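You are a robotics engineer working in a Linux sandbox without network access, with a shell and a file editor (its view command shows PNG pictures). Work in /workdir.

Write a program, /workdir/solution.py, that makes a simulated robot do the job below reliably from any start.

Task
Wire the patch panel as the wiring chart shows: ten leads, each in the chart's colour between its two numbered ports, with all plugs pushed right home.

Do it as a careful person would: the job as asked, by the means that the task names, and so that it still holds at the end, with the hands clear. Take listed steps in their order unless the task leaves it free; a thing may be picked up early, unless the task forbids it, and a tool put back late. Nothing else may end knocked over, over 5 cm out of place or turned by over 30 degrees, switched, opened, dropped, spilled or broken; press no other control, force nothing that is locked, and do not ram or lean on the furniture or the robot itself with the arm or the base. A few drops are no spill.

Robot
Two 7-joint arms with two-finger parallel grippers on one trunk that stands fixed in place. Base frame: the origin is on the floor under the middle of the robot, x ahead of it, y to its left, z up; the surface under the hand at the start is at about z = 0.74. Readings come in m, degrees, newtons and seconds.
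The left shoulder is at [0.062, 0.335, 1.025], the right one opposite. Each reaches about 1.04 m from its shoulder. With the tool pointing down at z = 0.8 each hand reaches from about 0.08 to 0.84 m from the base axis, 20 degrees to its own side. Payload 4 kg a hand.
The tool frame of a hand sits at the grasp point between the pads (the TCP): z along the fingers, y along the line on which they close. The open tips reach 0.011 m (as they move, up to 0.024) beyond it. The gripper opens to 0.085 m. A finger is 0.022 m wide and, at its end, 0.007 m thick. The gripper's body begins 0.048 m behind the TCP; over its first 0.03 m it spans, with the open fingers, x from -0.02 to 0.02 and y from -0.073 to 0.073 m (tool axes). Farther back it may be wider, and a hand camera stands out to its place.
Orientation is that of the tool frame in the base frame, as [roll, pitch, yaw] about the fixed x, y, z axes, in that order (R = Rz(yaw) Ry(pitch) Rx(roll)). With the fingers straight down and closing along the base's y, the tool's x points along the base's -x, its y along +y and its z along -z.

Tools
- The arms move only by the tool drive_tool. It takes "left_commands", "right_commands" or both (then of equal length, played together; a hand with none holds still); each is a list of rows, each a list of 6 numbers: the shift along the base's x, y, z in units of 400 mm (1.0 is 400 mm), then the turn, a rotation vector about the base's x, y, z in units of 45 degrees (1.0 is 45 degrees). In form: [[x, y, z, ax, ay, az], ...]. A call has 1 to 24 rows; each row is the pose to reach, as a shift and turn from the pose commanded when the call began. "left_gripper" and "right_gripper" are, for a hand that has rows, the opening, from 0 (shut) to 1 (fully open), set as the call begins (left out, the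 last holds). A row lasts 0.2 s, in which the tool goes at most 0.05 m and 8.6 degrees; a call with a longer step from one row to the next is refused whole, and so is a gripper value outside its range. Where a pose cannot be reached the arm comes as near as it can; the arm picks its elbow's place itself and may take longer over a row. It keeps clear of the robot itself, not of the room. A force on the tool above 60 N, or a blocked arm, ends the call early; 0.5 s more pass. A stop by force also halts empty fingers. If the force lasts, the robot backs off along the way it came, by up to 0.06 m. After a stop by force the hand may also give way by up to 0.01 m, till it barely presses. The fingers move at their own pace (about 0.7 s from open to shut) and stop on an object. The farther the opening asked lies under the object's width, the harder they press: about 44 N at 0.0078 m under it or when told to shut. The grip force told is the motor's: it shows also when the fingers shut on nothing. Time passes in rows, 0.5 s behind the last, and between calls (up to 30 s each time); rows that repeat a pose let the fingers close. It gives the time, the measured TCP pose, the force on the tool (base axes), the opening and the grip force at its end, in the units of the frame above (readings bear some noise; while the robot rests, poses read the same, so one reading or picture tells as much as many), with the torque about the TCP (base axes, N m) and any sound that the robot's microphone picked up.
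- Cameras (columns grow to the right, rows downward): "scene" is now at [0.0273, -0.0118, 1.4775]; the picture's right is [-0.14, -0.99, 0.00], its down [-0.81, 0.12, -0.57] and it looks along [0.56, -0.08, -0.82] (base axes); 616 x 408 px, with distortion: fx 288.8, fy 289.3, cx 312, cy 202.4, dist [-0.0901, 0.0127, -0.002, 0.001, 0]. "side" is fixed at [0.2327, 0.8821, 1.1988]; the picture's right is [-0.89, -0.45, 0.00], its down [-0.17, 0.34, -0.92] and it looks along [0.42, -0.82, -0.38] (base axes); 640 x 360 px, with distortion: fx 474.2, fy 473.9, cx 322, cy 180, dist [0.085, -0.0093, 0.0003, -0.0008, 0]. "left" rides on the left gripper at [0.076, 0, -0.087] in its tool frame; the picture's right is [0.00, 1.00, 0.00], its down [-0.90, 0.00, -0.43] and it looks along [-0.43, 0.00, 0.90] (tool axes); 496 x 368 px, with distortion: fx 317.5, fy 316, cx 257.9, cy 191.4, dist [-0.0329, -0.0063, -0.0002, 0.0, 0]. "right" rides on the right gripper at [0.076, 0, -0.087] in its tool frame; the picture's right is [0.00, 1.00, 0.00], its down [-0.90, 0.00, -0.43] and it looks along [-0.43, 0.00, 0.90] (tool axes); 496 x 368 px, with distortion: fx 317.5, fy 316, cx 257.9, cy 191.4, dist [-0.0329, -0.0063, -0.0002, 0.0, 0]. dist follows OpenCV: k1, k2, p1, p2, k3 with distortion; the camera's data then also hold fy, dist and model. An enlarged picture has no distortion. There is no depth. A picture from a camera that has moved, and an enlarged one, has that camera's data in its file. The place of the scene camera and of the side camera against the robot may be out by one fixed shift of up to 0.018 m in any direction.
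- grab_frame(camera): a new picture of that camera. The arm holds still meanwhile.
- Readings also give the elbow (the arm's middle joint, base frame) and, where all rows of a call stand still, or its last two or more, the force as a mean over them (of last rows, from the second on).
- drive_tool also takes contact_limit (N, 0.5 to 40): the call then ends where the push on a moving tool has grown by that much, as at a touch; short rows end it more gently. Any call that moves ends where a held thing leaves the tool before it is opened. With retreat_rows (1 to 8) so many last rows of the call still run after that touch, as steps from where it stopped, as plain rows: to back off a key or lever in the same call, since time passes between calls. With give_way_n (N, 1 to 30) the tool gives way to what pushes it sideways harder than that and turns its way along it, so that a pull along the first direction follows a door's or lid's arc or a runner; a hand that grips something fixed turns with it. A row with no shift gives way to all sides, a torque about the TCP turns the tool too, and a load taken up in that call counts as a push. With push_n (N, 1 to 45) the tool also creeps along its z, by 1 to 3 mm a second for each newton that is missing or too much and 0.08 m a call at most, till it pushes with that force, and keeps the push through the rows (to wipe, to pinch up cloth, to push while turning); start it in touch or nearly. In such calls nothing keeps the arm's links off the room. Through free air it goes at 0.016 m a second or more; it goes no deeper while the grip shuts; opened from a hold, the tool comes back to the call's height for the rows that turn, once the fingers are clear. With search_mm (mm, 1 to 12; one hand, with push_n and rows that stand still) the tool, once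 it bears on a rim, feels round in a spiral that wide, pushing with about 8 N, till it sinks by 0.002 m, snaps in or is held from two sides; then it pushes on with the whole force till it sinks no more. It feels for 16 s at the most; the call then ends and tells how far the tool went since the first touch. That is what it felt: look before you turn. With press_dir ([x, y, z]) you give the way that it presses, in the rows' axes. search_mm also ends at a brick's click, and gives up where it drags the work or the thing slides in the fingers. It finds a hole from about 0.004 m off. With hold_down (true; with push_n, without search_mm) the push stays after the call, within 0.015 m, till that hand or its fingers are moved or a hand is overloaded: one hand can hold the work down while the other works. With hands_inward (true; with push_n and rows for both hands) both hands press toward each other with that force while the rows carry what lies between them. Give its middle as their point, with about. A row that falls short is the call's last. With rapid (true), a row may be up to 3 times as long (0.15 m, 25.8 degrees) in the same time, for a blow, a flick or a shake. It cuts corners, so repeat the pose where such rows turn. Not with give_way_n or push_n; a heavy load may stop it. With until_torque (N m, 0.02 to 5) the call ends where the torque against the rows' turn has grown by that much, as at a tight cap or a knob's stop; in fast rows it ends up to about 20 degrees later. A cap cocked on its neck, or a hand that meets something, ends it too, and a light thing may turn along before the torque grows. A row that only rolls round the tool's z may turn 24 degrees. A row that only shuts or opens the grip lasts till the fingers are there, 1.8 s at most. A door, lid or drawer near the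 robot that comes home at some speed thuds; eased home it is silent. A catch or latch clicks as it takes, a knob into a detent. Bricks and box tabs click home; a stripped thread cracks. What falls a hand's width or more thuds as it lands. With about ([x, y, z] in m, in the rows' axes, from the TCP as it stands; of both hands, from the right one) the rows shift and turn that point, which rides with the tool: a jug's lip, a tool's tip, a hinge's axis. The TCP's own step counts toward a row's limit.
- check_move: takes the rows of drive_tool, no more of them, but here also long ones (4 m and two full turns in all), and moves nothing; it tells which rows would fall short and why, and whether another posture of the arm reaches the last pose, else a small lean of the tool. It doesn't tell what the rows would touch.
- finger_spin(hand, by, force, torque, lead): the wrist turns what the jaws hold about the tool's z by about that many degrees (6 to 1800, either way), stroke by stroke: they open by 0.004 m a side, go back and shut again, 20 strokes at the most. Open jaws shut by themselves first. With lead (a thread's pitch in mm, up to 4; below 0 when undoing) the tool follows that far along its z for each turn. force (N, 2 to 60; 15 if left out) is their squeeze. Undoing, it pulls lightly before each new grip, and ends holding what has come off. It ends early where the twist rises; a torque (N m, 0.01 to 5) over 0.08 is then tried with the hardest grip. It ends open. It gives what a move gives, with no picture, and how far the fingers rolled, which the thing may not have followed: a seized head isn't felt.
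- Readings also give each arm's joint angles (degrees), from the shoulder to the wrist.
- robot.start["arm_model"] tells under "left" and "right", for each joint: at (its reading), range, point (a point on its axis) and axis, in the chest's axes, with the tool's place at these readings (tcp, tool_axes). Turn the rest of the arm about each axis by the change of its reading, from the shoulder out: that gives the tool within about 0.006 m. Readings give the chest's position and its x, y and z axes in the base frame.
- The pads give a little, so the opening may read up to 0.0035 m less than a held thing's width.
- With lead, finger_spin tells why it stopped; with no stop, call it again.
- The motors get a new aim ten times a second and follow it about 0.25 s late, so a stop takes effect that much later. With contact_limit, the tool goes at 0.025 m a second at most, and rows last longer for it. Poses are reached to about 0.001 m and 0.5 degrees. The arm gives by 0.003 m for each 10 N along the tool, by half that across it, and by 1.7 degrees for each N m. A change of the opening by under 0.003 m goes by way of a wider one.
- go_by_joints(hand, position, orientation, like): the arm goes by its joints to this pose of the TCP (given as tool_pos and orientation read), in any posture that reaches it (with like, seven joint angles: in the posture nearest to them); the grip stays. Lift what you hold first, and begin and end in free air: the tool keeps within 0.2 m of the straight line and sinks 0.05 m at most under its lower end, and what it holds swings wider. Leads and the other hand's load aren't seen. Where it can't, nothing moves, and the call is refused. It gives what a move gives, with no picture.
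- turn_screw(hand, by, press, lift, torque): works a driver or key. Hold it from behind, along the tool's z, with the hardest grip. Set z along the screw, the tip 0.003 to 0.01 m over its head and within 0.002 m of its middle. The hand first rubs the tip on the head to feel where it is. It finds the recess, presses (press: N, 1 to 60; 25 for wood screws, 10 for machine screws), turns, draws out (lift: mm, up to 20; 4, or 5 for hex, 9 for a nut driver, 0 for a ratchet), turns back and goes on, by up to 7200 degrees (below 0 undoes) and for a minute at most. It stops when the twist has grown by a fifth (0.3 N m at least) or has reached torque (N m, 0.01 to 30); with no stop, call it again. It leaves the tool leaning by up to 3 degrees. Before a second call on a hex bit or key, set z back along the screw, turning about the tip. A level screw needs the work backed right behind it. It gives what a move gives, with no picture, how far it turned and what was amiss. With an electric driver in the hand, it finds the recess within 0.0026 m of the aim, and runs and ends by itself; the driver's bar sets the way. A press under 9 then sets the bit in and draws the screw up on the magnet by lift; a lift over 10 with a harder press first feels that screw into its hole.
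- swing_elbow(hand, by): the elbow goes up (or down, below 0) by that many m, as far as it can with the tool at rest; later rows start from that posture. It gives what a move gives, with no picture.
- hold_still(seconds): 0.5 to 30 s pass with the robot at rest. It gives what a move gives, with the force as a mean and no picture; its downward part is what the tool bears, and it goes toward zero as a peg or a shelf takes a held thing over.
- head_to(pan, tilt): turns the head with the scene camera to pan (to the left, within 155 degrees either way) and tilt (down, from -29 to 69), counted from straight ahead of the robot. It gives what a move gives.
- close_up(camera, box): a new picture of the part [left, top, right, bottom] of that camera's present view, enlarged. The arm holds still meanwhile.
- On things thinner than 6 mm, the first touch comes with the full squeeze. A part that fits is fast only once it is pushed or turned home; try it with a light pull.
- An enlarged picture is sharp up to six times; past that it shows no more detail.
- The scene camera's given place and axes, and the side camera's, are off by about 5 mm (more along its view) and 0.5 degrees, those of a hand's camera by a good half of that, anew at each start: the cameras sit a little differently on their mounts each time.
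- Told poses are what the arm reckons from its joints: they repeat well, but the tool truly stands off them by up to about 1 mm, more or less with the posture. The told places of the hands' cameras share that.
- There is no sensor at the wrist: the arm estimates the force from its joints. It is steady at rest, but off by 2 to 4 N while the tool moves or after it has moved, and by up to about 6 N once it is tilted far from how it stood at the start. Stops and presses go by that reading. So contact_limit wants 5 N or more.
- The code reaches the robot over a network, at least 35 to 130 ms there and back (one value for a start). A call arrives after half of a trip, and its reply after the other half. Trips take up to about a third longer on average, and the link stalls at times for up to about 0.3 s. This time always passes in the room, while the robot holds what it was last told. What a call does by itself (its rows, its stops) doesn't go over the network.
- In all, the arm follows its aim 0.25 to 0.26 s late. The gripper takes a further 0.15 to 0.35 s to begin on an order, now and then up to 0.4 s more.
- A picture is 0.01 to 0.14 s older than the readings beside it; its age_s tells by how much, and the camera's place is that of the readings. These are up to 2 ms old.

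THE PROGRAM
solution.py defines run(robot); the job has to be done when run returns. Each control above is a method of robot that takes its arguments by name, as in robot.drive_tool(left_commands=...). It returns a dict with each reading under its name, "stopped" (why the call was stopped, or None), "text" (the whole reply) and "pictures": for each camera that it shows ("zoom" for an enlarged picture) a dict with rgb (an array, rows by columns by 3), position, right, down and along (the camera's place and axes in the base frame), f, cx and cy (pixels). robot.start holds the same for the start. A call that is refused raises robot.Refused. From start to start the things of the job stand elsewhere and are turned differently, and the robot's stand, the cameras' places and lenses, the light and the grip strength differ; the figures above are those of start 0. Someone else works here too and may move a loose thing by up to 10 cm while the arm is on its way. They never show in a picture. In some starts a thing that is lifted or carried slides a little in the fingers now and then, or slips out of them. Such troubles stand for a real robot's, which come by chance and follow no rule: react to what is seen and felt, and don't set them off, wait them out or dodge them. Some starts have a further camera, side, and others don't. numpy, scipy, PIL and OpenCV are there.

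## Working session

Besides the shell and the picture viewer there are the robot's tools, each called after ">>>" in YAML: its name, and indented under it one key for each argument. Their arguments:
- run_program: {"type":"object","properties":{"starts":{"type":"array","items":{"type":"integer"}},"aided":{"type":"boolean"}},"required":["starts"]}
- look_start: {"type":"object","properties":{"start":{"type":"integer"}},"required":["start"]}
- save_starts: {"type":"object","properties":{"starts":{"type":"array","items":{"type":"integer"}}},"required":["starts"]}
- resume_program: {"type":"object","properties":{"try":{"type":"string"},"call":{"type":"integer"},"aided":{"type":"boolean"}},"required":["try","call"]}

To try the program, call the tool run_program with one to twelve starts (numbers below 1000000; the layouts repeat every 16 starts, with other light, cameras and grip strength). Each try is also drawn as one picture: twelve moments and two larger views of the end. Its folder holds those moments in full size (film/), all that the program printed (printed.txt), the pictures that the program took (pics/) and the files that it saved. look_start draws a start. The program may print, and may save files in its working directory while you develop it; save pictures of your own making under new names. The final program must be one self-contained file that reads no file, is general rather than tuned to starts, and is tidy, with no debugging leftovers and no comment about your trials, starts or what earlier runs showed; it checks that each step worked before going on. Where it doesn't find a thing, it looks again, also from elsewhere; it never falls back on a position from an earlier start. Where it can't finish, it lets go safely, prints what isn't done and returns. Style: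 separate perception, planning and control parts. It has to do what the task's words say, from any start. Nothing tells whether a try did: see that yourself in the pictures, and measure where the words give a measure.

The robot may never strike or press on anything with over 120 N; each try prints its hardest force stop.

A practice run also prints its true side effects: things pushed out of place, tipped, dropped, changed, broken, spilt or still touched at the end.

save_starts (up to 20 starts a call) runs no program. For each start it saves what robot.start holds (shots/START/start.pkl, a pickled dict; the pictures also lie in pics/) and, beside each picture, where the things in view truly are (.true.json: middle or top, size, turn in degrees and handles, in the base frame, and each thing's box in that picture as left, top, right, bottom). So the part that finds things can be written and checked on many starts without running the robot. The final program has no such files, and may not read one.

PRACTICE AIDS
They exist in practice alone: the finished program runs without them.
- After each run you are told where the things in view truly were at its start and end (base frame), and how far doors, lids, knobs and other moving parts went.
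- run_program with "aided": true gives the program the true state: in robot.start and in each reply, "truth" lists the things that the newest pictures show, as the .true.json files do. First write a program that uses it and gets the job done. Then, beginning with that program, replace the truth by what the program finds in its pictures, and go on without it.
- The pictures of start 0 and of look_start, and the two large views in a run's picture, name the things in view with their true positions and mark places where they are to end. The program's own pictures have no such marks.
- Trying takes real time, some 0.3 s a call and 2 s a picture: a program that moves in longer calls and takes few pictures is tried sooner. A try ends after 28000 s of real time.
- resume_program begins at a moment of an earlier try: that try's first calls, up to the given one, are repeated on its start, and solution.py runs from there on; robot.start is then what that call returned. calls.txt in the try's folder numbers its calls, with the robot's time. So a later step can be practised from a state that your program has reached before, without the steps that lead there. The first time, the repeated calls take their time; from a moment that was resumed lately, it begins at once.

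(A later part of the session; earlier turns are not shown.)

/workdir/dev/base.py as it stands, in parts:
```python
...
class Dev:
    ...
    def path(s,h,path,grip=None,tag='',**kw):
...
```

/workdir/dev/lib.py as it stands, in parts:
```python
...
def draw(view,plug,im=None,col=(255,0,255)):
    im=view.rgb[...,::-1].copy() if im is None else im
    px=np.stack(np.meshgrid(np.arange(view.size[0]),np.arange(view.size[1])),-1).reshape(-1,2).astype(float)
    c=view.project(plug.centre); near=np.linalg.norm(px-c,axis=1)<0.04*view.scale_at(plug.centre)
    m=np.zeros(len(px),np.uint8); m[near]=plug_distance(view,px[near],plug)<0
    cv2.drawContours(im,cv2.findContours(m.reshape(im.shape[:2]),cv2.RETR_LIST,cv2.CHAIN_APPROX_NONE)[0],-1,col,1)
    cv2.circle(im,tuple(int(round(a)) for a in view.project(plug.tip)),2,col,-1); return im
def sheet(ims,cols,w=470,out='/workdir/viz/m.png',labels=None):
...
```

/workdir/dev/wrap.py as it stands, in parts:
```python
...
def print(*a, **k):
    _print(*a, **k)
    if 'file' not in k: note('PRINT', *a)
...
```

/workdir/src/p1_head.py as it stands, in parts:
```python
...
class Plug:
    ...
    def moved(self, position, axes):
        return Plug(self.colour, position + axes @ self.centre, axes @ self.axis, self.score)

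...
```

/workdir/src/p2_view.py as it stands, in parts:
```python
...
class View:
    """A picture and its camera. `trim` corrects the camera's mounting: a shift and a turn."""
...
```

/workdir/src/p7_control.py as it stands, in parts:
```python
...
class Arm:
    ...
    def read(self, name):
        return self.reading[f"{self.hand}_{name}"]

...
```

```bash
cd /workdir; wc -l src/*; cut -c1-210 runs/011_start0/log.txt | sed -n '14,100p'
```

```text
  157 src/p1_head.py
  193 src/p2_view.py
  215 src/p3_plugs.py
  216 src/p5_plan.py
  377 src/p7_control.py
 1158 total
[19 52s]   . drive l [0.4274, 0.3408, 1.0358] F [-1.7, -3.2, 3.4] w 0.0851 q [-71, 35, -106, 110, 44, 72, -46]  
[20 57s]   . go_by r [0.4739, -0.0382, 0.9975] F [0.7, 2.0, 0.0] w 0.0851 q [3, 32, -66, 98, 58, 66, -87]  
[21 58s]   . drive r [0.4749, -0.0381, 0.9973] F [-2.5, 1.3, 0.4] w 0.0851 q [3, 32, -66, 99, 58, 66, -87]  
[23 66s]   . go_by r [0.5665, -0.1112, 0.9096] F [-2.3, 1.9, -0.5] w 0.0851 q [-14, 49, -57, 83, 31, 60, 42]  
[24 67s]   . drive r [0.5657, -0.1118, 0.8704] F [-0.5, 1.3, -0.8] w 0.0851 q [-14, 51, -55, 86, 33, 54, 41]  
[26 70s]   . drive r [0.5657, -0.1514, 0.8701] F [0.8, 0.6, -0.1] w 0.0851 q [-48, 82, -78, 96, 25, 38, 72]  
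[27 70s] calibrated right Panel(centre=array([ 0.5777, -0.0207,  0.7853]), yaw=np.float64(0.04840740643375814)) [-0.8098  2.8135  0.1382 -0.7387 -0.9909 -6.7287]
[28 72s]   . drive r [0.5659, -0.1514, 0.9102] F [-0.7, 0.0, -1.6] w 0.0851 q [-48, 78, -80, 96, 23, 41, 70]  
[29 78s]   . go_by r [0.427, -0.3806, 1.0363] F [0.6, 4.0, 1.2] w 0.0851 q [-77, 37, -107, 110, 45, 72, -40]  
[30 79s]   . drive r [0.4267, -0.3811, 1.0364] F [0.5, 2.3, -2.0] w 0.0851 q [-77, 37, -106, 109, 45, 73, -39]  
[30 79s] === WIRE left green lead, TESTER 7 to FIXTURE 6 checkpoint 30
[31 80s]   . go_by l [0.4275, 0.341, 1.0358] F [-1.7, -3.8, 3.1] w 0.0851 q [-71, 35, -106, 110, 44, 72, -46]  
[32 82s]   . drive l [0.4275, 0.341, 1.0358] F [-1.6, -3.6, 3.2] w 0.0279 q [-71, 35, -106, 110, 45, 72, -45] {'left_gripper': 0.32941176470588235} 
[33 82s] plugs green [([0.468, 0.273], -180, 1.25)]
[34 85s]   . go_by l [0.4358, 0.2432, 0.9095] F [0.5, -0.7, 1.6] w 0.0279 q [-32, 38, -69, 108, 40, 62, -53]  
[35 86s]   . drive l [0.4365, 0.2431, 0.8437] F [-1.3, -0.8, 2.0] w 0.0279 q [-26, 43, -61, 113, 48, 54, -60]  
[36 86s] plugs green [([0.468, 0.273], -180, 1.25)]
[37 88s]   . drive l [0.4358, 0.3031, 0.8436] F [-1.0, -2.5, 0.2] w 0.0279 q [-37, 43, -62, 115, 49, 53, -52]  
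[38 88s] measure_lying_plug green [0.4677 0.2722 0.7456] az -177 pitch -0 low -0.2 score 0.88  cpu 0.8
[38 88s] obstructed False
[39 91s]   . drive l [0.4792, 0.2728, 0.7797] F [3.5, -0.6, 0.8] w 0.0279 q [-20, 68, -53, 76, 36, 86, -38] {'left_gripper': 0.32941176470588235} 
[40 92s]   . drive l [0.4795, 0.2725, 0.7668] F [3.5, -1.7, 1.5] w 0.0279 q [-20, 70, -52, 76, 37, 85, -38] {'contact_limit': 9.0} 
[41 93s]   . drive l [0.4795, 0.2726, 0.7667] F [2.8, -1.4, 1.7] w 0.0121 q [-20, 70, -52, 76, 37, 85, -38] {'left_gripper': 0.0} 
[42 96s]   . drive l [0.4455, 0.2744, 1.0662] F [-0.2, -1.3, 0.8] w 0.0121 q [-37, 31, -74, 84, 26, 91, -39]  
[43 100s]   . go_by l [0.428, 0.0795, 1.0655] F [-1.7, -2.4, 1.1] w 0.0121 q [4, 31, -57, 75, 27, 92, 12]  
[44 104s]   . drive l [0.417, 0.085, 1.0081] F [-2.4, -4.5, -0.7] w 0.0121 q [-54, 58, -92, 123, 25, 22, 68]  
[45 106s]   . drive l [0.5612, 0.0295, 0.8783] F [-1.7, -3.7, 0.3] w 0.0121 q [-34, 77, -74, 102, 29, 20, 70]  
[46 108s]   . drive l [0.6043, -0.0132, 0.8397] F [-0.5, -2.8, -0.6] w 0.0121 q [-26, 80, -69, 94, 25, 16, 63]  
[47 108s] measure_held_plug green score 0.72 dtip ax 0.4 n -2.8 y -0.5 rot -3.8  cpu 0.3
[48 110s]   . drive l [0.6199, -0.0141, 0.8277] F [-1.8, -2.6, 0.1] w 0.0121 q [-26, 87, -72, 89, 26, 19, 67]  
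[49 111s]   . drive l [0.6201, -0.0136, 0.8225] F [-2.4, -2.6, 1.9] w 0.0121 q [-26, 87, -72, 90, 26, 18, 68] {'contact_limit': 9.0} {'stopped': "stopped in row 3 (left hand): the force on the tool changed by a
[50 114s]   . drive l [0.62, -0.0129, 0.8139] F [-1.1, -3.7, 3.3] w 0.0121 q [-27, 90, -72, 89, 26, 19, 69] {'push_n': 15.0, 'search_mm': 4.0} {'stopped': 'stopped in row 2 (left hand): it sank and bears again,
[51 116s]   . drive l [0.6199, -0.014, 0.8088] F [-2.0, -7.1, 2.9] w 0.0121 q [-27, 92, -73, 88, 27, 20, 71] {'contact_limit': 26.0} {'stopped': "stopped in row 7 (left hand): the force on the tool changed by a
[51 116s] pushed 1 7 True 0.5 stopped in row 7 (left hand): the force on the tool changed by as much as was asked; the commanded pose now lies on the row's line, as far along as the tool got
[52 117s]   . drive l [0.6201, -0.0126, 0.8082] F [-1.8, -2.4, 0.7] w 0.0205 q [-27, 90, -72, 88, 27, 19, 70] {'left_gripper': 0.24705882352941178} 
[53 118s]   . drive l [0.6122, 0.0323, 0.8448] F [-2.6, -3.2, -1.9] w 0.0205 q [-33, 87, -74, 92, 25, 23, 69]  
[55 120s]   . drive l [0.6062, 0.0679, 0.9065] F [0.4, -4.9, 0.9] w 0.0205 q [-38, 81, -78, 94, 23, 28, 67]  
[56 128s]   . go_by l [0.3823, -0.0148, 0.9098] F [0.6, -3.3, 1.7] w 0.0205 q [26, 31, -42, 103, 43, 54, -89]  
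[57 130s]   . drive l [0.3825, -0.0154, 0.8563] F [-2.7, -2.2, 1.4] w 0.0275 q [29, 36, -38, 107, 50, 47, -96] {'left_gripper': 0.32941176470588235} 
[58 130s] plugs green [([0.438, 0.001], 150, 1.25)]
[59 131s]   . drive l [0.382, -0.0147, 0.9103] F [-2.7, -0.9, 1.0] w 0.0275 q [26, 31, -42, 103, 43, 53, -89]  
[60 134s]   . go_by l [0.3952, -0.0096, 0.9103] F [-1.0, -0.9, 0.4] w 0.0275 q [18, 38, -44, 91, 29, 63, -40]  
[61 136s]   . drive l [0.3955, -0.0086, 0.8434] F [1.1, -4.9, 1.3] w 0.0275 q [20, 43, -40, 96, 33, 54, -43]  
[62 136s] plugs green [([0.437, 0.003], 150, 1.24)]
[63 137s]   . drive l [0.4261, 0.0433, 0.8436] F [-2.3, -2.8, 3.1] w 0.0275 q [13, 42, -40, 98, 33, 52, -36]  
[64 137s] measure_lying_plug green [0.4381 0.0006 0.7528] az 146 pitch 29 low -1.6 score 0.87  cpu 1.0
[65 140s]   . drive l [0.4374, 0.0004, 0.7895] F [0.0, -3.2, 2.1] w 0.0275 q [19, 50, -37, 92, 36, 50, -36] {'left_gripper': 0.32941176470588235} 
[66 141s]   . drive l [0.4377, 0.0004, 0.7767] F [-1.0, -1.5, 0.5] w 0.0275 q [19, 52, -37, 93, 38, 49, -38] {'contact_limit': 9.0} 
[67 142s]   . drive l [0.4382, 0.0007, 0.7768] F [-0.4, -0.8, 1.4] w 0.0121 q [19, 52, -37, 93, 38, 49, -38] {'left_gripper': 0.0} 
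[68 146s]   . drive l [0.492, 0.0317, 0.8638] F [-1.3, -4.1, 0.9] w 0.0121 q [-28, 61, -68, 113, 51, 16, 22]  
[69 147s]   . drive l [0.5463, 0.0182, 0.839] F [-2.3, -3.8, -0.5] w 0.0121 q [-33, 82, -73, 106, 56, 14, 35]  
[70 147s] measure_held_plug green score 0.73 dtip ax -0.1 n -4.0 y -0.6 rot -7.2  cpu 0.3
[71 149s]   . drive l [0.5295, 0.0181, 0.826] F [-0.9, -3.8, 0.6] w 0.0121 q [-36, 90, -73, 109, 58, 10, 40]  
[72 150s]   . drive l [0.5294, 0.0187, 0.8167] F [-3.9, -2.5, 3.1] w 0.0121 q [-37, 91, -73, 109, 59, 10, 40] {'contact_limit': 9.0} 
[73 152s]   . drive l [0.5293, 0.0176, 0.8066] F [-7.2, 0.3, 26.9] w 0.0121 q [-37, 95, -73, 108, 60, 11, 43] {'contact_limit': 26.0} {'heard': 'snap'}
[73 152s] pushed 0 6 True -0.6 None
[74 154s]   . drive l [0.5293, 0.0175, 0.8067] F [-2.4, -3.3, -0.4] w 0.0211 q [-37, 95, -73, 108, 60, 11, 43] {'left_gripper': 0.24705882352941178} 
[75 155s]   . drive l [0.5219, 0.0644, 0.8238] F [-2.6, -4.2, -1.5] w 0.0211 q [-44, 94, -77, 110, 57, 18, 45]  
[75 155s] PRINT green lead, TESTER 7 to FIXTURE 6: the left arm fell short of its aim
[76 156s]   . drive l [0.5219, 0.0643, 0.8241] F [-0.4, -2.7, 0.4] w 0.0284 q [-44, 93, -76, 110, 57, 17, 44] {'left_gripper': 0.32941176470588235} 
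[77 157s]   . drive l [0.5215, 0.0633, 0.8743] F [-0.7, -3.7, 0.4] w 0.0284 q [-44, 88, -80, 112, 54, 19, 42]  
[78 158s]   . drive l [0.522, 0.0636, 0.9101] F [-2.9, -4.2, -1.0] w 0.0284 q [-44, 84, -84, 112, 51, 21, 40]  
[79 165s]   . go_by l [0.3823, -0.0151, 0.9102] F [-0.8, -3.4, 2.0] w 0.0284 q [26, 31, -41, 103, 43, 53, -89]  
[80 166s]   . drive l [0.3818, -0.0145, 0.8557] F [-2.0, -3.3, 0.9] w 0.0284 q [30, 36, -37, 107, 50, 47, -96] {'left_gripper': 0.32941176470588235} 
[81 166s] plugs green []
[82 168s]   . drive l [0.3827, -0.0142, 0.9102] F [-2.3, -2.2, 0.4] w 0.0284 q [27, 31, -41, 103, 43, 54, -89]  
[83 169s]   . go_by l [0.3799, -0.0146, 0.9561] F [-1.4, -0.9, 2.1] w 0.0284 q [18, 32, -57, 99, 46, 65, -90]  
[84 170s]   . drive l [0.3797, -0.0147, 0.956] F [-0.1, -1.0, 3.2] w 0.0284 q [18, 32, -57, 99, 46, 65, -90] {'left_gripper': 0.32941176470588235} 
[85 170s] plugs green []
[85 170s] PRINT green lead, TESTER 7 to FIXTURE 6: the second plug was not found
[86 172s]   . go_by l [0.3823, -0.0152, 0.9101] F [-0.8, -0.3, 1.3] w 0.0284 q [26, 32, -42, 103, 44, 54, -89]  
[87 174s]   . drive l [0.3824, -0.0149, 0.8559] F [-0.4, -2.5, 0.6] w 0.0284 q [30, 36, -37, 107, 50, 47, -96] {'left_gripper': 0.32941176470588235} 
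[88 174s] plugs green []
[89 175s]   . drive l [0.3821, -0.0149, 0.9102] F [-1.3, -0.5, 0.8] w 0.0284 q [26, 31, -42, 103, 43, 54, -89]  
[90 176s]   . go_by l [0.3799, -0.0152, 0.9557] F [-1.7, -0.5, -0.2] w 0.0284 q [18, 32, -57, 99, 46, 65, -90]  
[91 177s]   . drive l [0.3799, -0.0152, 0.9559] F [-2.1, -0.2, -0.2] w 0.0284 q [18, 32, -57, 99, 46, 65, -90] {'left_gripper': 0.32941176470588235} 
[92 177s] plugs green []
[92 177s] PRINT green lead, TESTER 7 to FIXTURE 6: the second plug was not found
[94 177s] === WIRE right red lead, TESTER 8 to FIXTURE 7 checkpoint 94
[95 183s]   . go_by l [0.4276, 0.3414, 1.0359] F [-1.1, -4.2, 0.5] w 0.0284 q [-71, 35, -106, 110, 45, 72, -46]  
[96 184s]   . drive l [0.4274, 0.3413, 1.0359] F [0.8, -3.7, 1.3] w 0.0284 q [-71, 35, -106, 110, 45, 72, -46]  
[97 185s]   . go_by r [0.4265, -0.3811, 1.0367] F [1.5, 2.6, -2.0] w 0.0851 q [-77, 37, -107, 110, 45, 72, -40]  
[98 186s]   . drive r [0.4264, -0.3813, 1.0366] F [0.6, 1.0, -2.3] w 0.0284 q [-77, 37, -106, 109, 45, 73, -39] {'right_gripper': 0.32941176470588235} 
[99 186s] plugs red [([0.455, -0.24], 170, 1.24)]
[100 189s]   . go_by r [0.4184, -0.2642, 0.9099] F [-0.4, 0.8, -1.4] w 0.0284 q [-38, 37, -72, 112, 41, 62, -62]  
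[101 191s]   . drive r [0.4189, -0.2634, 0.8438] F [-1.1, 1.9, -1.1] w 0.0284 q [-31, 42, -64, 117, 49, 53, -70]  
[102 191s] plugs red [([0.454, -0.24], 170, 1.25)]
```

```bash
cd /workdir; cat >> dev/lib.py <<'E'
def unpack(v):
    if isinstance(v,tuple) and len(v) and isinstance(v[0],str):
        if v[0]=='VIEW':
            p=dict(v[1]); p['rgb']=cv2.imdecode(p.pop('png'),1); w=View(p); w.origin,w.axes=v[2],v[3]; return w
        return globals()[v[0]](**{k:unpack(x) for k,x in v[1].items()})
    if isinstance(v,list): return [unpack(x) for x in v]
    return v
def rec(f):
    d=pickle.load(open(f,'rb')); return unpack(d['args']),unpack(d['out']),d['truth']
E
cat > dev/fits.py <<'E'
exec(open('/workdir/dev/lib.py').read())
cols=int(sys.argv[1]); ims=[];lab=[]
for f in sys.argv[2:]:
    a,o,_=rec(f); n=f.split('/')[-2][3:]+' '+os.path.basename(f)[:4]
    if 'lying' in f:
        for v in a[0]: ims.append(draw(v,o)); lab.append(f'{n} {o.score:.2f} p{o.pitch:.0f}')
    elif 'held' in f:
        ims.append(draw(a[0],o.moved(*a[1]),draw(a[0],a[2].moved(*a[1]),col=(0,255,255)))); lab.append(f'{n} {o.score:.2f}')
    else: ims.append(draw(a[0],o)); lab.append(f'{n} {o.score:.2f}')
sheet(ims,cols,min(496,1900//cols),labels=lab)
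E
python3 dev/fits.py 4 runs/011_start*/*held*.pkl runs/011_start0/0064*.pkl; grep -v ' \. ' runs/011_start3/log.txt | cut -c1-170 | head -50; grep -B4 'left the tool' runs/011_start3/log.txt | grep ' \. ' | cut -c1-150 | head -24; grep 'search_mm' runs/011_start0/log.txt | cut -c130-600
```

```text
[16 42s] calibrated left Panel(centre=array([0.5287, 0.08  , 0.7848]), yaw=np.float64(-0.1583947044120278)) [ 2.1081 -0.0213 -1.5805  1.8982  3.2615 -5.126 ]
[27 69s] calibrated right Panel(centre=array([0.5284, 0.0799, 0.7844]), yaw=np.float64(-0.06488477404959679)) [-2.0483  1.121  -1.6321 -2.8477 -0.3276 -9.5467]
[30 79s] === WIRE left green lead, TESTER 7 to FIXTURE 6 checkpoint 30
[33 82s] plugs green [([0.351, 0.333], -170, 1.25)]
[36 86s] plugs green [([0.35, 0.333], -170, 1.23)]
[38 88s] measure_lying_plug green [0.3515 0.3335 0.7455] az -173 pitch -1 low -0.4 score 0.89  cpu 0.8
[38 88s] obstructed False
[47 108s] measure_held_plug green score 0.84 dtip ax 0.7 n -0.8 y -0.6 rot 1.7  cpu 0.3
[50 112s] pushed 1 7 True -3.8 None
[52 115s] PRINT green lead, TESTER 7 to FIXTURE 6: the left arm fell short of its aim
[58 123s] plugs green []
[61 129s] plugs green [([0.387, 0.096], 140, 1.25)]
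[64 134s] plugs green [([0.387, 0.099], 150, 1.24)]
[66 136s] measure_lying_plug green [0.3879 0.0963 0.7533] az 146 pitch 29 low -1.0 score 0.88  cpu 0.7
[66 136s] obstructed False
[70 144s] PRINT green lead, TESTER 7 to FIXTURE 6: the left arm was stopped: stopped in row 12 (left hand): the held thing left the tool; the commanded pose is now the me
[75 152s] plugs green []
[78 158s] plugs green [([0.411, 0.143], 130, 1.25)]
[81 164s] plugs green [([0.411, 0.145], 130, 1.24)]
[83 165s] measure_lying_plug green [0.4115 0.1423 0.7523] az 126 pitch 27 low -1.3 score 0.87  cpu 0.9
[83 165s] obstructed False
[88 174s] PRINT green lead, TESTER 7 to FIXTURE 6: the left arm was stopped: stopped (left hand): the held thing left the tool; the commanded pose is now the measured one
[92 177s] === WIRE right red lead, TESTER 8 to FIXTURE 7 checkpoint 92
[97 185s] plugs red [([0.375, -0.119], 170, 1.25)]
[100 190s] plugs red [([0.376, -0.12], 170, 1.25)]
[102 192s] measure_lying_plug red [ 0.3769 -0.1205  0.7448] az 172 pitch 0 low -0.6 score 0.89 truth-est [-1.8957  0.4703  1.1888] cpu 0.9
[102 192s] obstructed False
[111 213s] measure_held_plug red score 0.92 dtip ax 0.2 n 0.4 y -0.4 rot 1.9 truth-est [-0.3107  0.8709 -1.1931] cpu 0.3
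[114 218s] pushed 1 8 True -3.6 None
[116 221s] PRINT red lead, TESTER 8 to FIXTURE 7: the right arm fell short of its aim
[122 230s] plugs red []
[125 236s] plugs red [([0.387, 0.001], -150, 1.25)]
[128 242s] plugs red [([0.386, 0.003], -150, 1.23)]
[130 244s] measure_lying_plug red [0.3877 0.002  0.7509] az -150 pitch 26 low -1.6 score 0.88 truth-est [-0.7243 -1.0295  1.0632] cpu 0.7
[130 244s] obstructed False
[134 252s] PRINT red lead, TESTER 8 to FIXTURE 7: the right arm was stopped: stopped in row 12 (right hand): the held thing left the tool; the commanded pose is now the m
[139 260s] plugs red [([0.393, -0.05], -130, 1.09)]
[142 266s] plugs red [([0.394, -0.057], -140, 1.23)]
[144 268s] measure_lying_plug red [ 0.3963 -0.0547  0.7497] az -143 pitch 22 low -1.2 score 0.81 truth-est [-0.3472 -1.3369  0.2808] cpu 0.8
[144 268s] obstructed True
[147 273s] PRINT red lead, TESTER 8 to FIXTURE 7: the fingers did not close on the plug alone
[151 275s] === WIRE right black lead, TESTER 9 to FIXTURE 8 checkpoint 151
[155 282s] plugs black [([0.384, -0.212], 170, 1.18)]
[158 286s] plugs black [([0.387, -0.214], 170, 1.15)]
[160 288s] measure_lying_plug black [ 0.3848 -0.2141  0.745 ] az 172 pitch -2 low -0.7 score 0.61  cpu 2.7
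[160 288s] obstructed False
[169 310s] measure_held_plug black score 0.92 dtip ax -0.1 n -0.1 y -0.4 rot -0.3  cpu 0.3
[172 315s] pushed 1 9 True -2.7 None
[174 318s] PRINT black lead, TESTER 9 to FIXTURE 8: the right arm fell short of its aim
[180 327s] plugs black [([0.389, -0.018], -140, 1.11)]
[67 138s]   . drive l [0.3867, 0.0963, 0.7899] F [1.4, 1.1, -0.4] w 0.0278 q [6, 44, -44, 112, 45, 43, -44] {'left_gripper': 0.32941176470588235} 
[68 140s]   . drive l [0.3881, 0.0973, 0.7771] F [0.0, 1.0, -0.6] w 0.0278 q [7, 46, -42, 112, 46, 41, -44] {'contact_limit': 9.0} 
[69 141s]   . drive l [0.3881, 0.0972, 0.7772] F [0.2, -0.5, -0.8] w 0.0118 q [7, 46, -42, 112, 46, 42, -43] {'left_gripper': 0.0} 
[70 144s]   . drive l [0.3899, 0.0808, 1.0678] F [0.6, 1.2, -0.2] w 0.0 q [1, 28, -59, 80, 22, 90, -24]  {'stopped': 'stopped in row 12 (left hand): t
[84 168s]   . drive l [0.4119, 0.1413, 0.7887] F [0.8, -0.5, 0.5] w 0.0281 q [-5, 50, -54, 111, 53, 52, -24] {'left_gripper': 0.32941176470588235} 
[85 169s]   . drive l [0.4117, 0.1425, 0.7768] F [-0.4, 0.9, 1.1] w 0.0281 q [-4, 51, -52, 112, 55, 50, -25] {'contact_limit': 9.0} 
[86 170s]   . drive l [0.4117, 0.1424, 0.7768] F [-0.2, 1.3, 0.0] w 0.0118 q [-5, 51, -52, 112, 55, 50, -24] {'left_gripper': 0.0} 
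[87 174s]   . drive l [0.3878, 0.1211, 1.0625] F [7.0, -2.3, -8.8] w 0.0118 q [-12, 29, -73, 86, 28, 89, -8]  
[88 174s]   . go_by l [0.3837, 0.1234, 1.0661] F [1.0, 2.7, 0.2] w 0.0 q [-11, 29, -73, 86, 28, 90, -7]  {'stopped': 'stopped (left hand): the held th
[131 246s]   . drive r [0.3887, 0.0025, 0.7881] F [-3.0, 1.2, 1.6] w 0.0278 q [20, 51, -41, 96, 38, 53, -46] {'right_gripper': 0.32941176470588235} 
[132 247s]   . drive r [0.3892, 0.0018, 0.7749] F [-2.8, 0.8, 0.7] w 0.0278 q [21, 52, -40, 96, 39, 52, -47] {'contact_limit': 9.0} 
[133 249s]   . drive r [0.3893, 0.0019, 0.7749] F [-2.1, 0.5, 0.6] w 0.0115 q [21, 52, -40, 96, 39, 52, -47] {'right_gripper': 0.0} 
[134 252s]   . drive r [0.3897, 0.0163, 1.0682] F [-1.9, 2.0, 0.5] w 0.0 q [20, 35, -50, 66, 23, 94, -35]  {'stopped': 'stopped in row 12 (right hand)
[203 365s]   . drive r [0.3497, -0.0448, 0.785] F [-1.7, 1.9, 1.4] w 0.0278 q [8, 53, -53, 105, 43, 53, -76] {'right_gripper': 0.32941176470588235} 
[204 367s]   . drive r [0.3493, -0.0439, 0.7724] F [-2.4, 1.6, 2.9] w 0.0278 q [9, 54, -51, 105, 44, 52, -76] {'contact_limit': 9.0} 
[205 368s]   . drive r [0.3493, -0.0437, 0.7724] F [-2.1, 1.2, 2.4] w 0.0118 q [9, 54, -51, 105, 44, 52, -76] {'right_gripper': 0.0} 
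[206 371s]   . drive r [0.397, -0.0421, 1.0642] F [2.2, 3.2, -6.1] w 0.0115 q [3, 35, -66, 75, 28, 92, -61]  
[207 373s]   . go_by r [0.3901, -0.0585, 1.0686] F [-2.9, 1.0, 0.5] w 0.0 q [0, 34, -70, 77, 28, 92, -46]  {'stopped': 'stopped (right hand): the held
[218 390s]   . drive r [0.3743, -0.0974, 0.7844] F [-2.9, 2.5, 1.6] w 0.0281 q [8, 50, -47, 105, 42, 56, -33] {'right_gripper': 0.32941176470588235} 
[219 391s]   . drive r [0.3735, -0.0964, 0.7725] F [-2.1, 1.3, 0.8] w 0.0281 q [9, 51, -45, 105, 43, 54, -35] {'contact_limit': 9.0} 
[220 392s]   . drive r [0.3734, -0.0967, 0.7723] F [-1.6, 0.8, 1.1] w 0.0118 q [9, 51, -45, 105, 43, 54, -35] {'right_gripper': 0.0} 
[221 396s]   . drive r [0.3872, -0.0791, 1.0673] F [-2.1, 2.5, -0.6] w 0.0 q [0, 29, -62, 80, 24, 90, -19]  {'stopped': 'stopped in row 12 (right hand
rch_mm': 4.0} {'stopped': 'stopped in row 2 (left hand): it sank and bears again, or is held from two sides; the commanded pose is now the measured one', 'the left tool went since the first touch': [-0.0001, 0.0009, -0.0081], 'stopped in row 2 (left hand)': 'it sank and bears again, or is held from two sides; the commanded pose is now the measured one'}
```

View /workdir/viz/m.png

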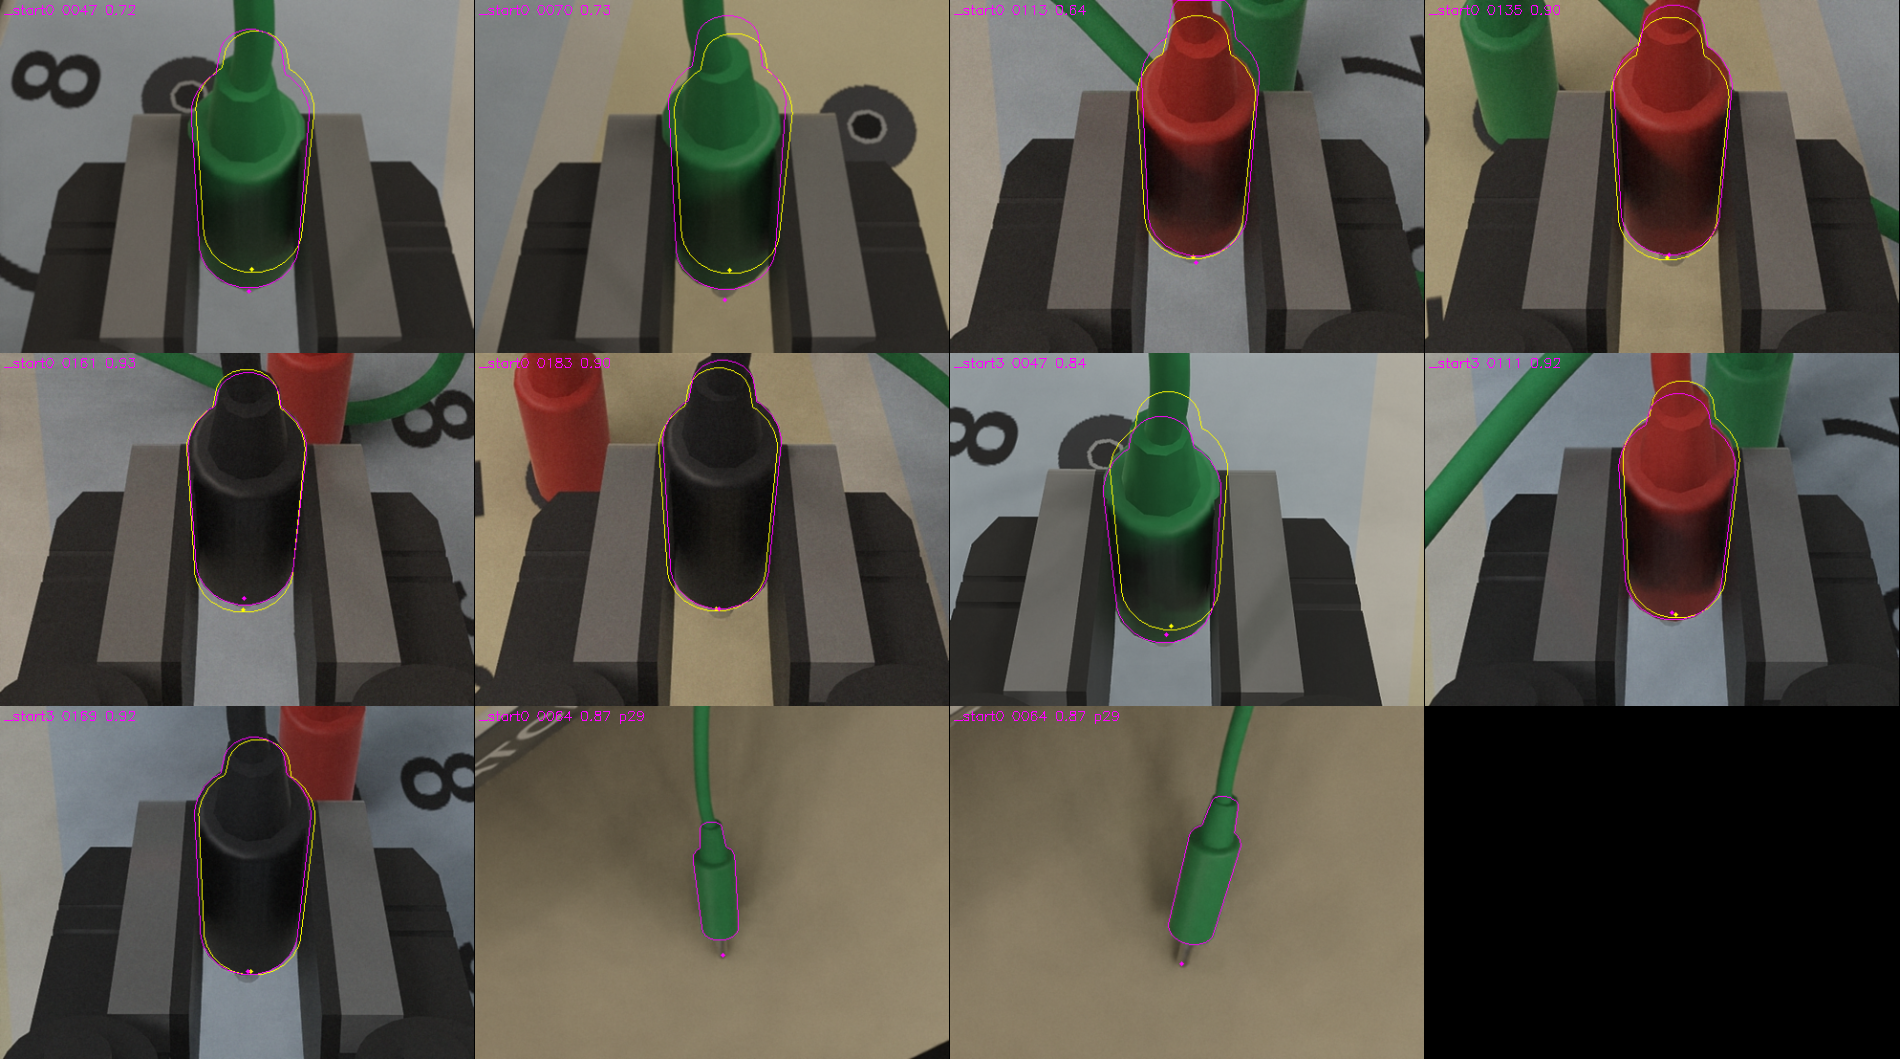

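```bash
cd /workdir; for s in 0 3; do grep -B3 -A1 'pushed' runs/011_start$s/log.txt | sed -e 's/q \[[^]]*\]//' -e "s/the force on the tool changed by as much as was asked; the commanded pose now lies on the row's line, as far along as the tool got/LIMIT/g" | cut -c1-190; done; cat runs/011_start3/log.txt | grep -c .; python3 - <<'E'
import json
print(open('/workdir/runs/011_start3/calls.txt').read()[:0])
E
```

```text
[49 111s]   . drive l [0.6201, -0.0136, 0.8225] F [-2.4, -2.6, 1.9] w 0.0121  {'contact_limit': 9.0} {'stopped': "stopped in row 3 (left hand): LIMIT", 'stopped in row 3 (left hand)': "LIMIT
[50 114s]   . drive l [0.62, -0.0129, 0.8139] F [-1.1, -3.7, 3.3] w 0.0121  {'push_n': 15.0, 'search_mm': 4.0} {'stopped': 'stopped in row 2 (left hand): it sank and bears again, or is held 
[51 116s]   . drive l [0.6199, -0.014, 0.8088] F [-2.0, -7.1, 2.9] w 0.0121  {'contact_limit': 26.0} {'stopped': "stopped in row 7 (left hand): LIMIT", 'heard': 'snap', 'stopped in row 7 (le
[51 116s] pushed 1 7 True 0.5 stopped in row 7 (left hand): LIMIT
[52 117s]   . drive l [0.6201, -0.0126, 0.8082] F [-1.8, -2.4, 0.7] w 0.0205  {'left_gripper': 0.24705882352941178} 
--
[71 149s]   . drive l [0.5295, 0.0181, 0.826] F [-0.9, -3.8, 0.6] w 0.0121   
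[72 150s]   . drive l [0.5294, 0.0187, 0.8167] F [-3.9, -2.5, 3.1] w 0.0121  {'contact_limit': 9.0} 
[73 152s]   . drive l [0.5293, 0.0176, 0.8066] F [-7.2, 0.3, 26.9] w 0.0121  {'contact_limit': 26.0} {'heard': 'snap'}
[73 152s] pushed 0 6 True -0.6 None
[74 154s]   . drive l [0.5293, 0.0175, 0.8067] F [-2.4, -3.3, -0.4] w 0.0211  {'left_gripper': 0.24705882352941178} 
--
[114 215s]   . drive r [0.6181, -0.0914, 0.8265] F [1.1, -1.7, 0.0] w 0.0121   
[115 216s]   . drive r [0.619, -0.0916, 0.8173] F [-1.2, -1.3, 3.7] w 0.0121  {'contact_limit': 9.0} 
[116 218s]   . drive r [0.619, -0.0916, 0.8095] F [-0.2, -1.3, 2.9] w 0.0121  {'contact_limit': 26.0} {'stopped': "stopped in row 7 (right hand): LIMIT", 'heard': 'snap', 'stopped in row 7 (
[116 218s] pushed 1 8 True 1.4 stopped in row 7 (right hand): LIMIT
[117 220s]   . drive r [0.6187, -0.0909, 0.8078] F [0.9, 0.0, -0.9] w 0.0205  {'right_gripper': 0.24705882352941178} 
--
[136 251s]   . drive r [0.5277, -0.0581, 0.8282] F [-0.3, 0.8, -0.5] w 0.0117   
[137 252s]   . drive r [0.5287, -0.0582, 0.8189] F [0.4, 2.4, 3.2] w 0.0117  {'contact_limit': 9.0} 
[138 255s]   . drive r [0.5288, -0.0586, 0.8089] F [-0.7, 0.3, 1.0] w 0.0117  {'contact_limit': 26.0} {'stopped': "stopped in row 7 (right hand): LIMIT", 'heard': 'snap', 'stopped in row 7 (
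[138 255s] pushed 0 7 True -0.0 stopped in row 7 (right hand): LIMIT
[139 256s]   . drive r [0.5289, -0.0586, 0.8088] F [-0.1, 1.3, -0.4] w 0.0205  {'right_gripper': 0.24705882352941178} 
--
[162 293s]   . drive r [0.6187, -0.1214, 0.8287] F [1.3, 0.3, -0.7] w 0.0117   
[163 294s]   . drive r [0.6192, -0.1208, 0.82] F [0.7, 0.9, 0.5] w 0.0117  {'contact_limit': 9.0} 
[164 297s]   . drive r [0.6191, -0.121, 0.8095] F [1.5, 1.0, 0.9] w 0.0117  {'contact_limit': 26.0} {'stopped': "stopped in row 7 (right hand): LIMIT", 'heard': 'snap', 'stopped in row 7 (ri
[164 297s] pushed 1 9 True -1.4 stopped in row 7 (right hand): LIMIT
[165 298s]   . drive r [0.6191, -0.1218, 0.8086] F [1.2, 1.2, 0.1] w 0.0205  {'right_gripper': 0.24705882352941178} 
--
[184 329s]   . drive r [0.5283, -0.0903, 0.828] F [1.1, 1.3, -0.8] w 0.0121   
[185 330s]   . drive r [0.5287, -0.0901, 0.8183] F [0.5, 0.8, 2.1] w 0.0121  {'contact_limit': 9.0} 
[186 333s]   . drive r [0.5288, -0.0902, 0.8085] F [0.6, -1.8, -0.3] w 0.0121  {'contact_limit': 26.0} {'stopped': "stopped in row 7 (right hand): LIMIT", 'heard': 'snap', 'stopped in row 7 
[186 333s] pushed 0 8 True -0.7 stopped in row 7 (right hand): LIMIT
[187 334s]   . drive r [0.5287, -0.0901, 0.8084] F [0.6, -0.3, -0.4] w 0.0211  {'right_gripper': 0.24705882352941178} 
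[48 109s]   . drive l [0.5695, 0.0823, 0.8296] F [3.4, -0.7, -2.2] w 0.0118   
[49 110s]   . drive l [0.5699, 0.0826, 0.8204] F [2.6, -0.6, 1.0] w 0.0118  {'contact_limit': 9.0} 
[50 112s]   . drive l [0.57, 0.0829, 0.807] F [-0.5, 0.9, 19.6] w 0.0118  {'contact_limit': 26.0} {'heard': 'snap'}
[50 112s] pushed 1 7 True -3.8 None
[51 114s]   . drive l [0.5699, 0.0829, 0.807] F [3.5, -0.9, -2.8] w 0.0207  {'left_gripper': 0.24705882352941178} 
--
[112 214s]   . drive r [0.5696, 0.0123, 0.8289] F [-3.2, 2.9, -0.5] w 0.0118   
[113 216s]   . drive r [0.5707, 0.0119, 0.8192] F [-3.2, 3.6, 3.1] w 0.0118  {'contact_limit': 9.0} 
[114 218s]   . drive r [0.5705, 0.0124, 0.8065] F [-6.3, -0.1, 20.2] w 0.0118  {'contact_limit': 26.0} {'heard': 'snap'}
[114 218s] pushed 1 8 True -3.6 None
[115 220s]   . drive r [0.5704, 0.0123, 0.8065] F [-1.9, 2.9, -0.9] w 0.0204  {'right_gripper': 0.24705882352941178} 
--
[170 312s]   . drive r [0.5708, -0.0209, 0.8277] F [-2.4, 2.6, -0.7] w 0.0115   
[171 313s]   . drive r [0.5701, -0.0205, 0.8191] F [-3.4, 2.9, 2.8] w 0.0115  {'contact_limit': 9.0} 
[172 315s]   . drive r [0.5698, -0.0206, 0.8062] F [-6.9, 0.8, 20.9] w 0.0115  {'contact_limit': 26.0} {'heard': 'snap'}
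[172 315s] pushed 1 9 True -2.7 None
[173 316s]   . drive r [0.5697, -0.0206, 0.8061] F [-2.7, 3.9, -0.9] w 0.0207  {'right_gripper': 0.24705882352941178} 
238
```

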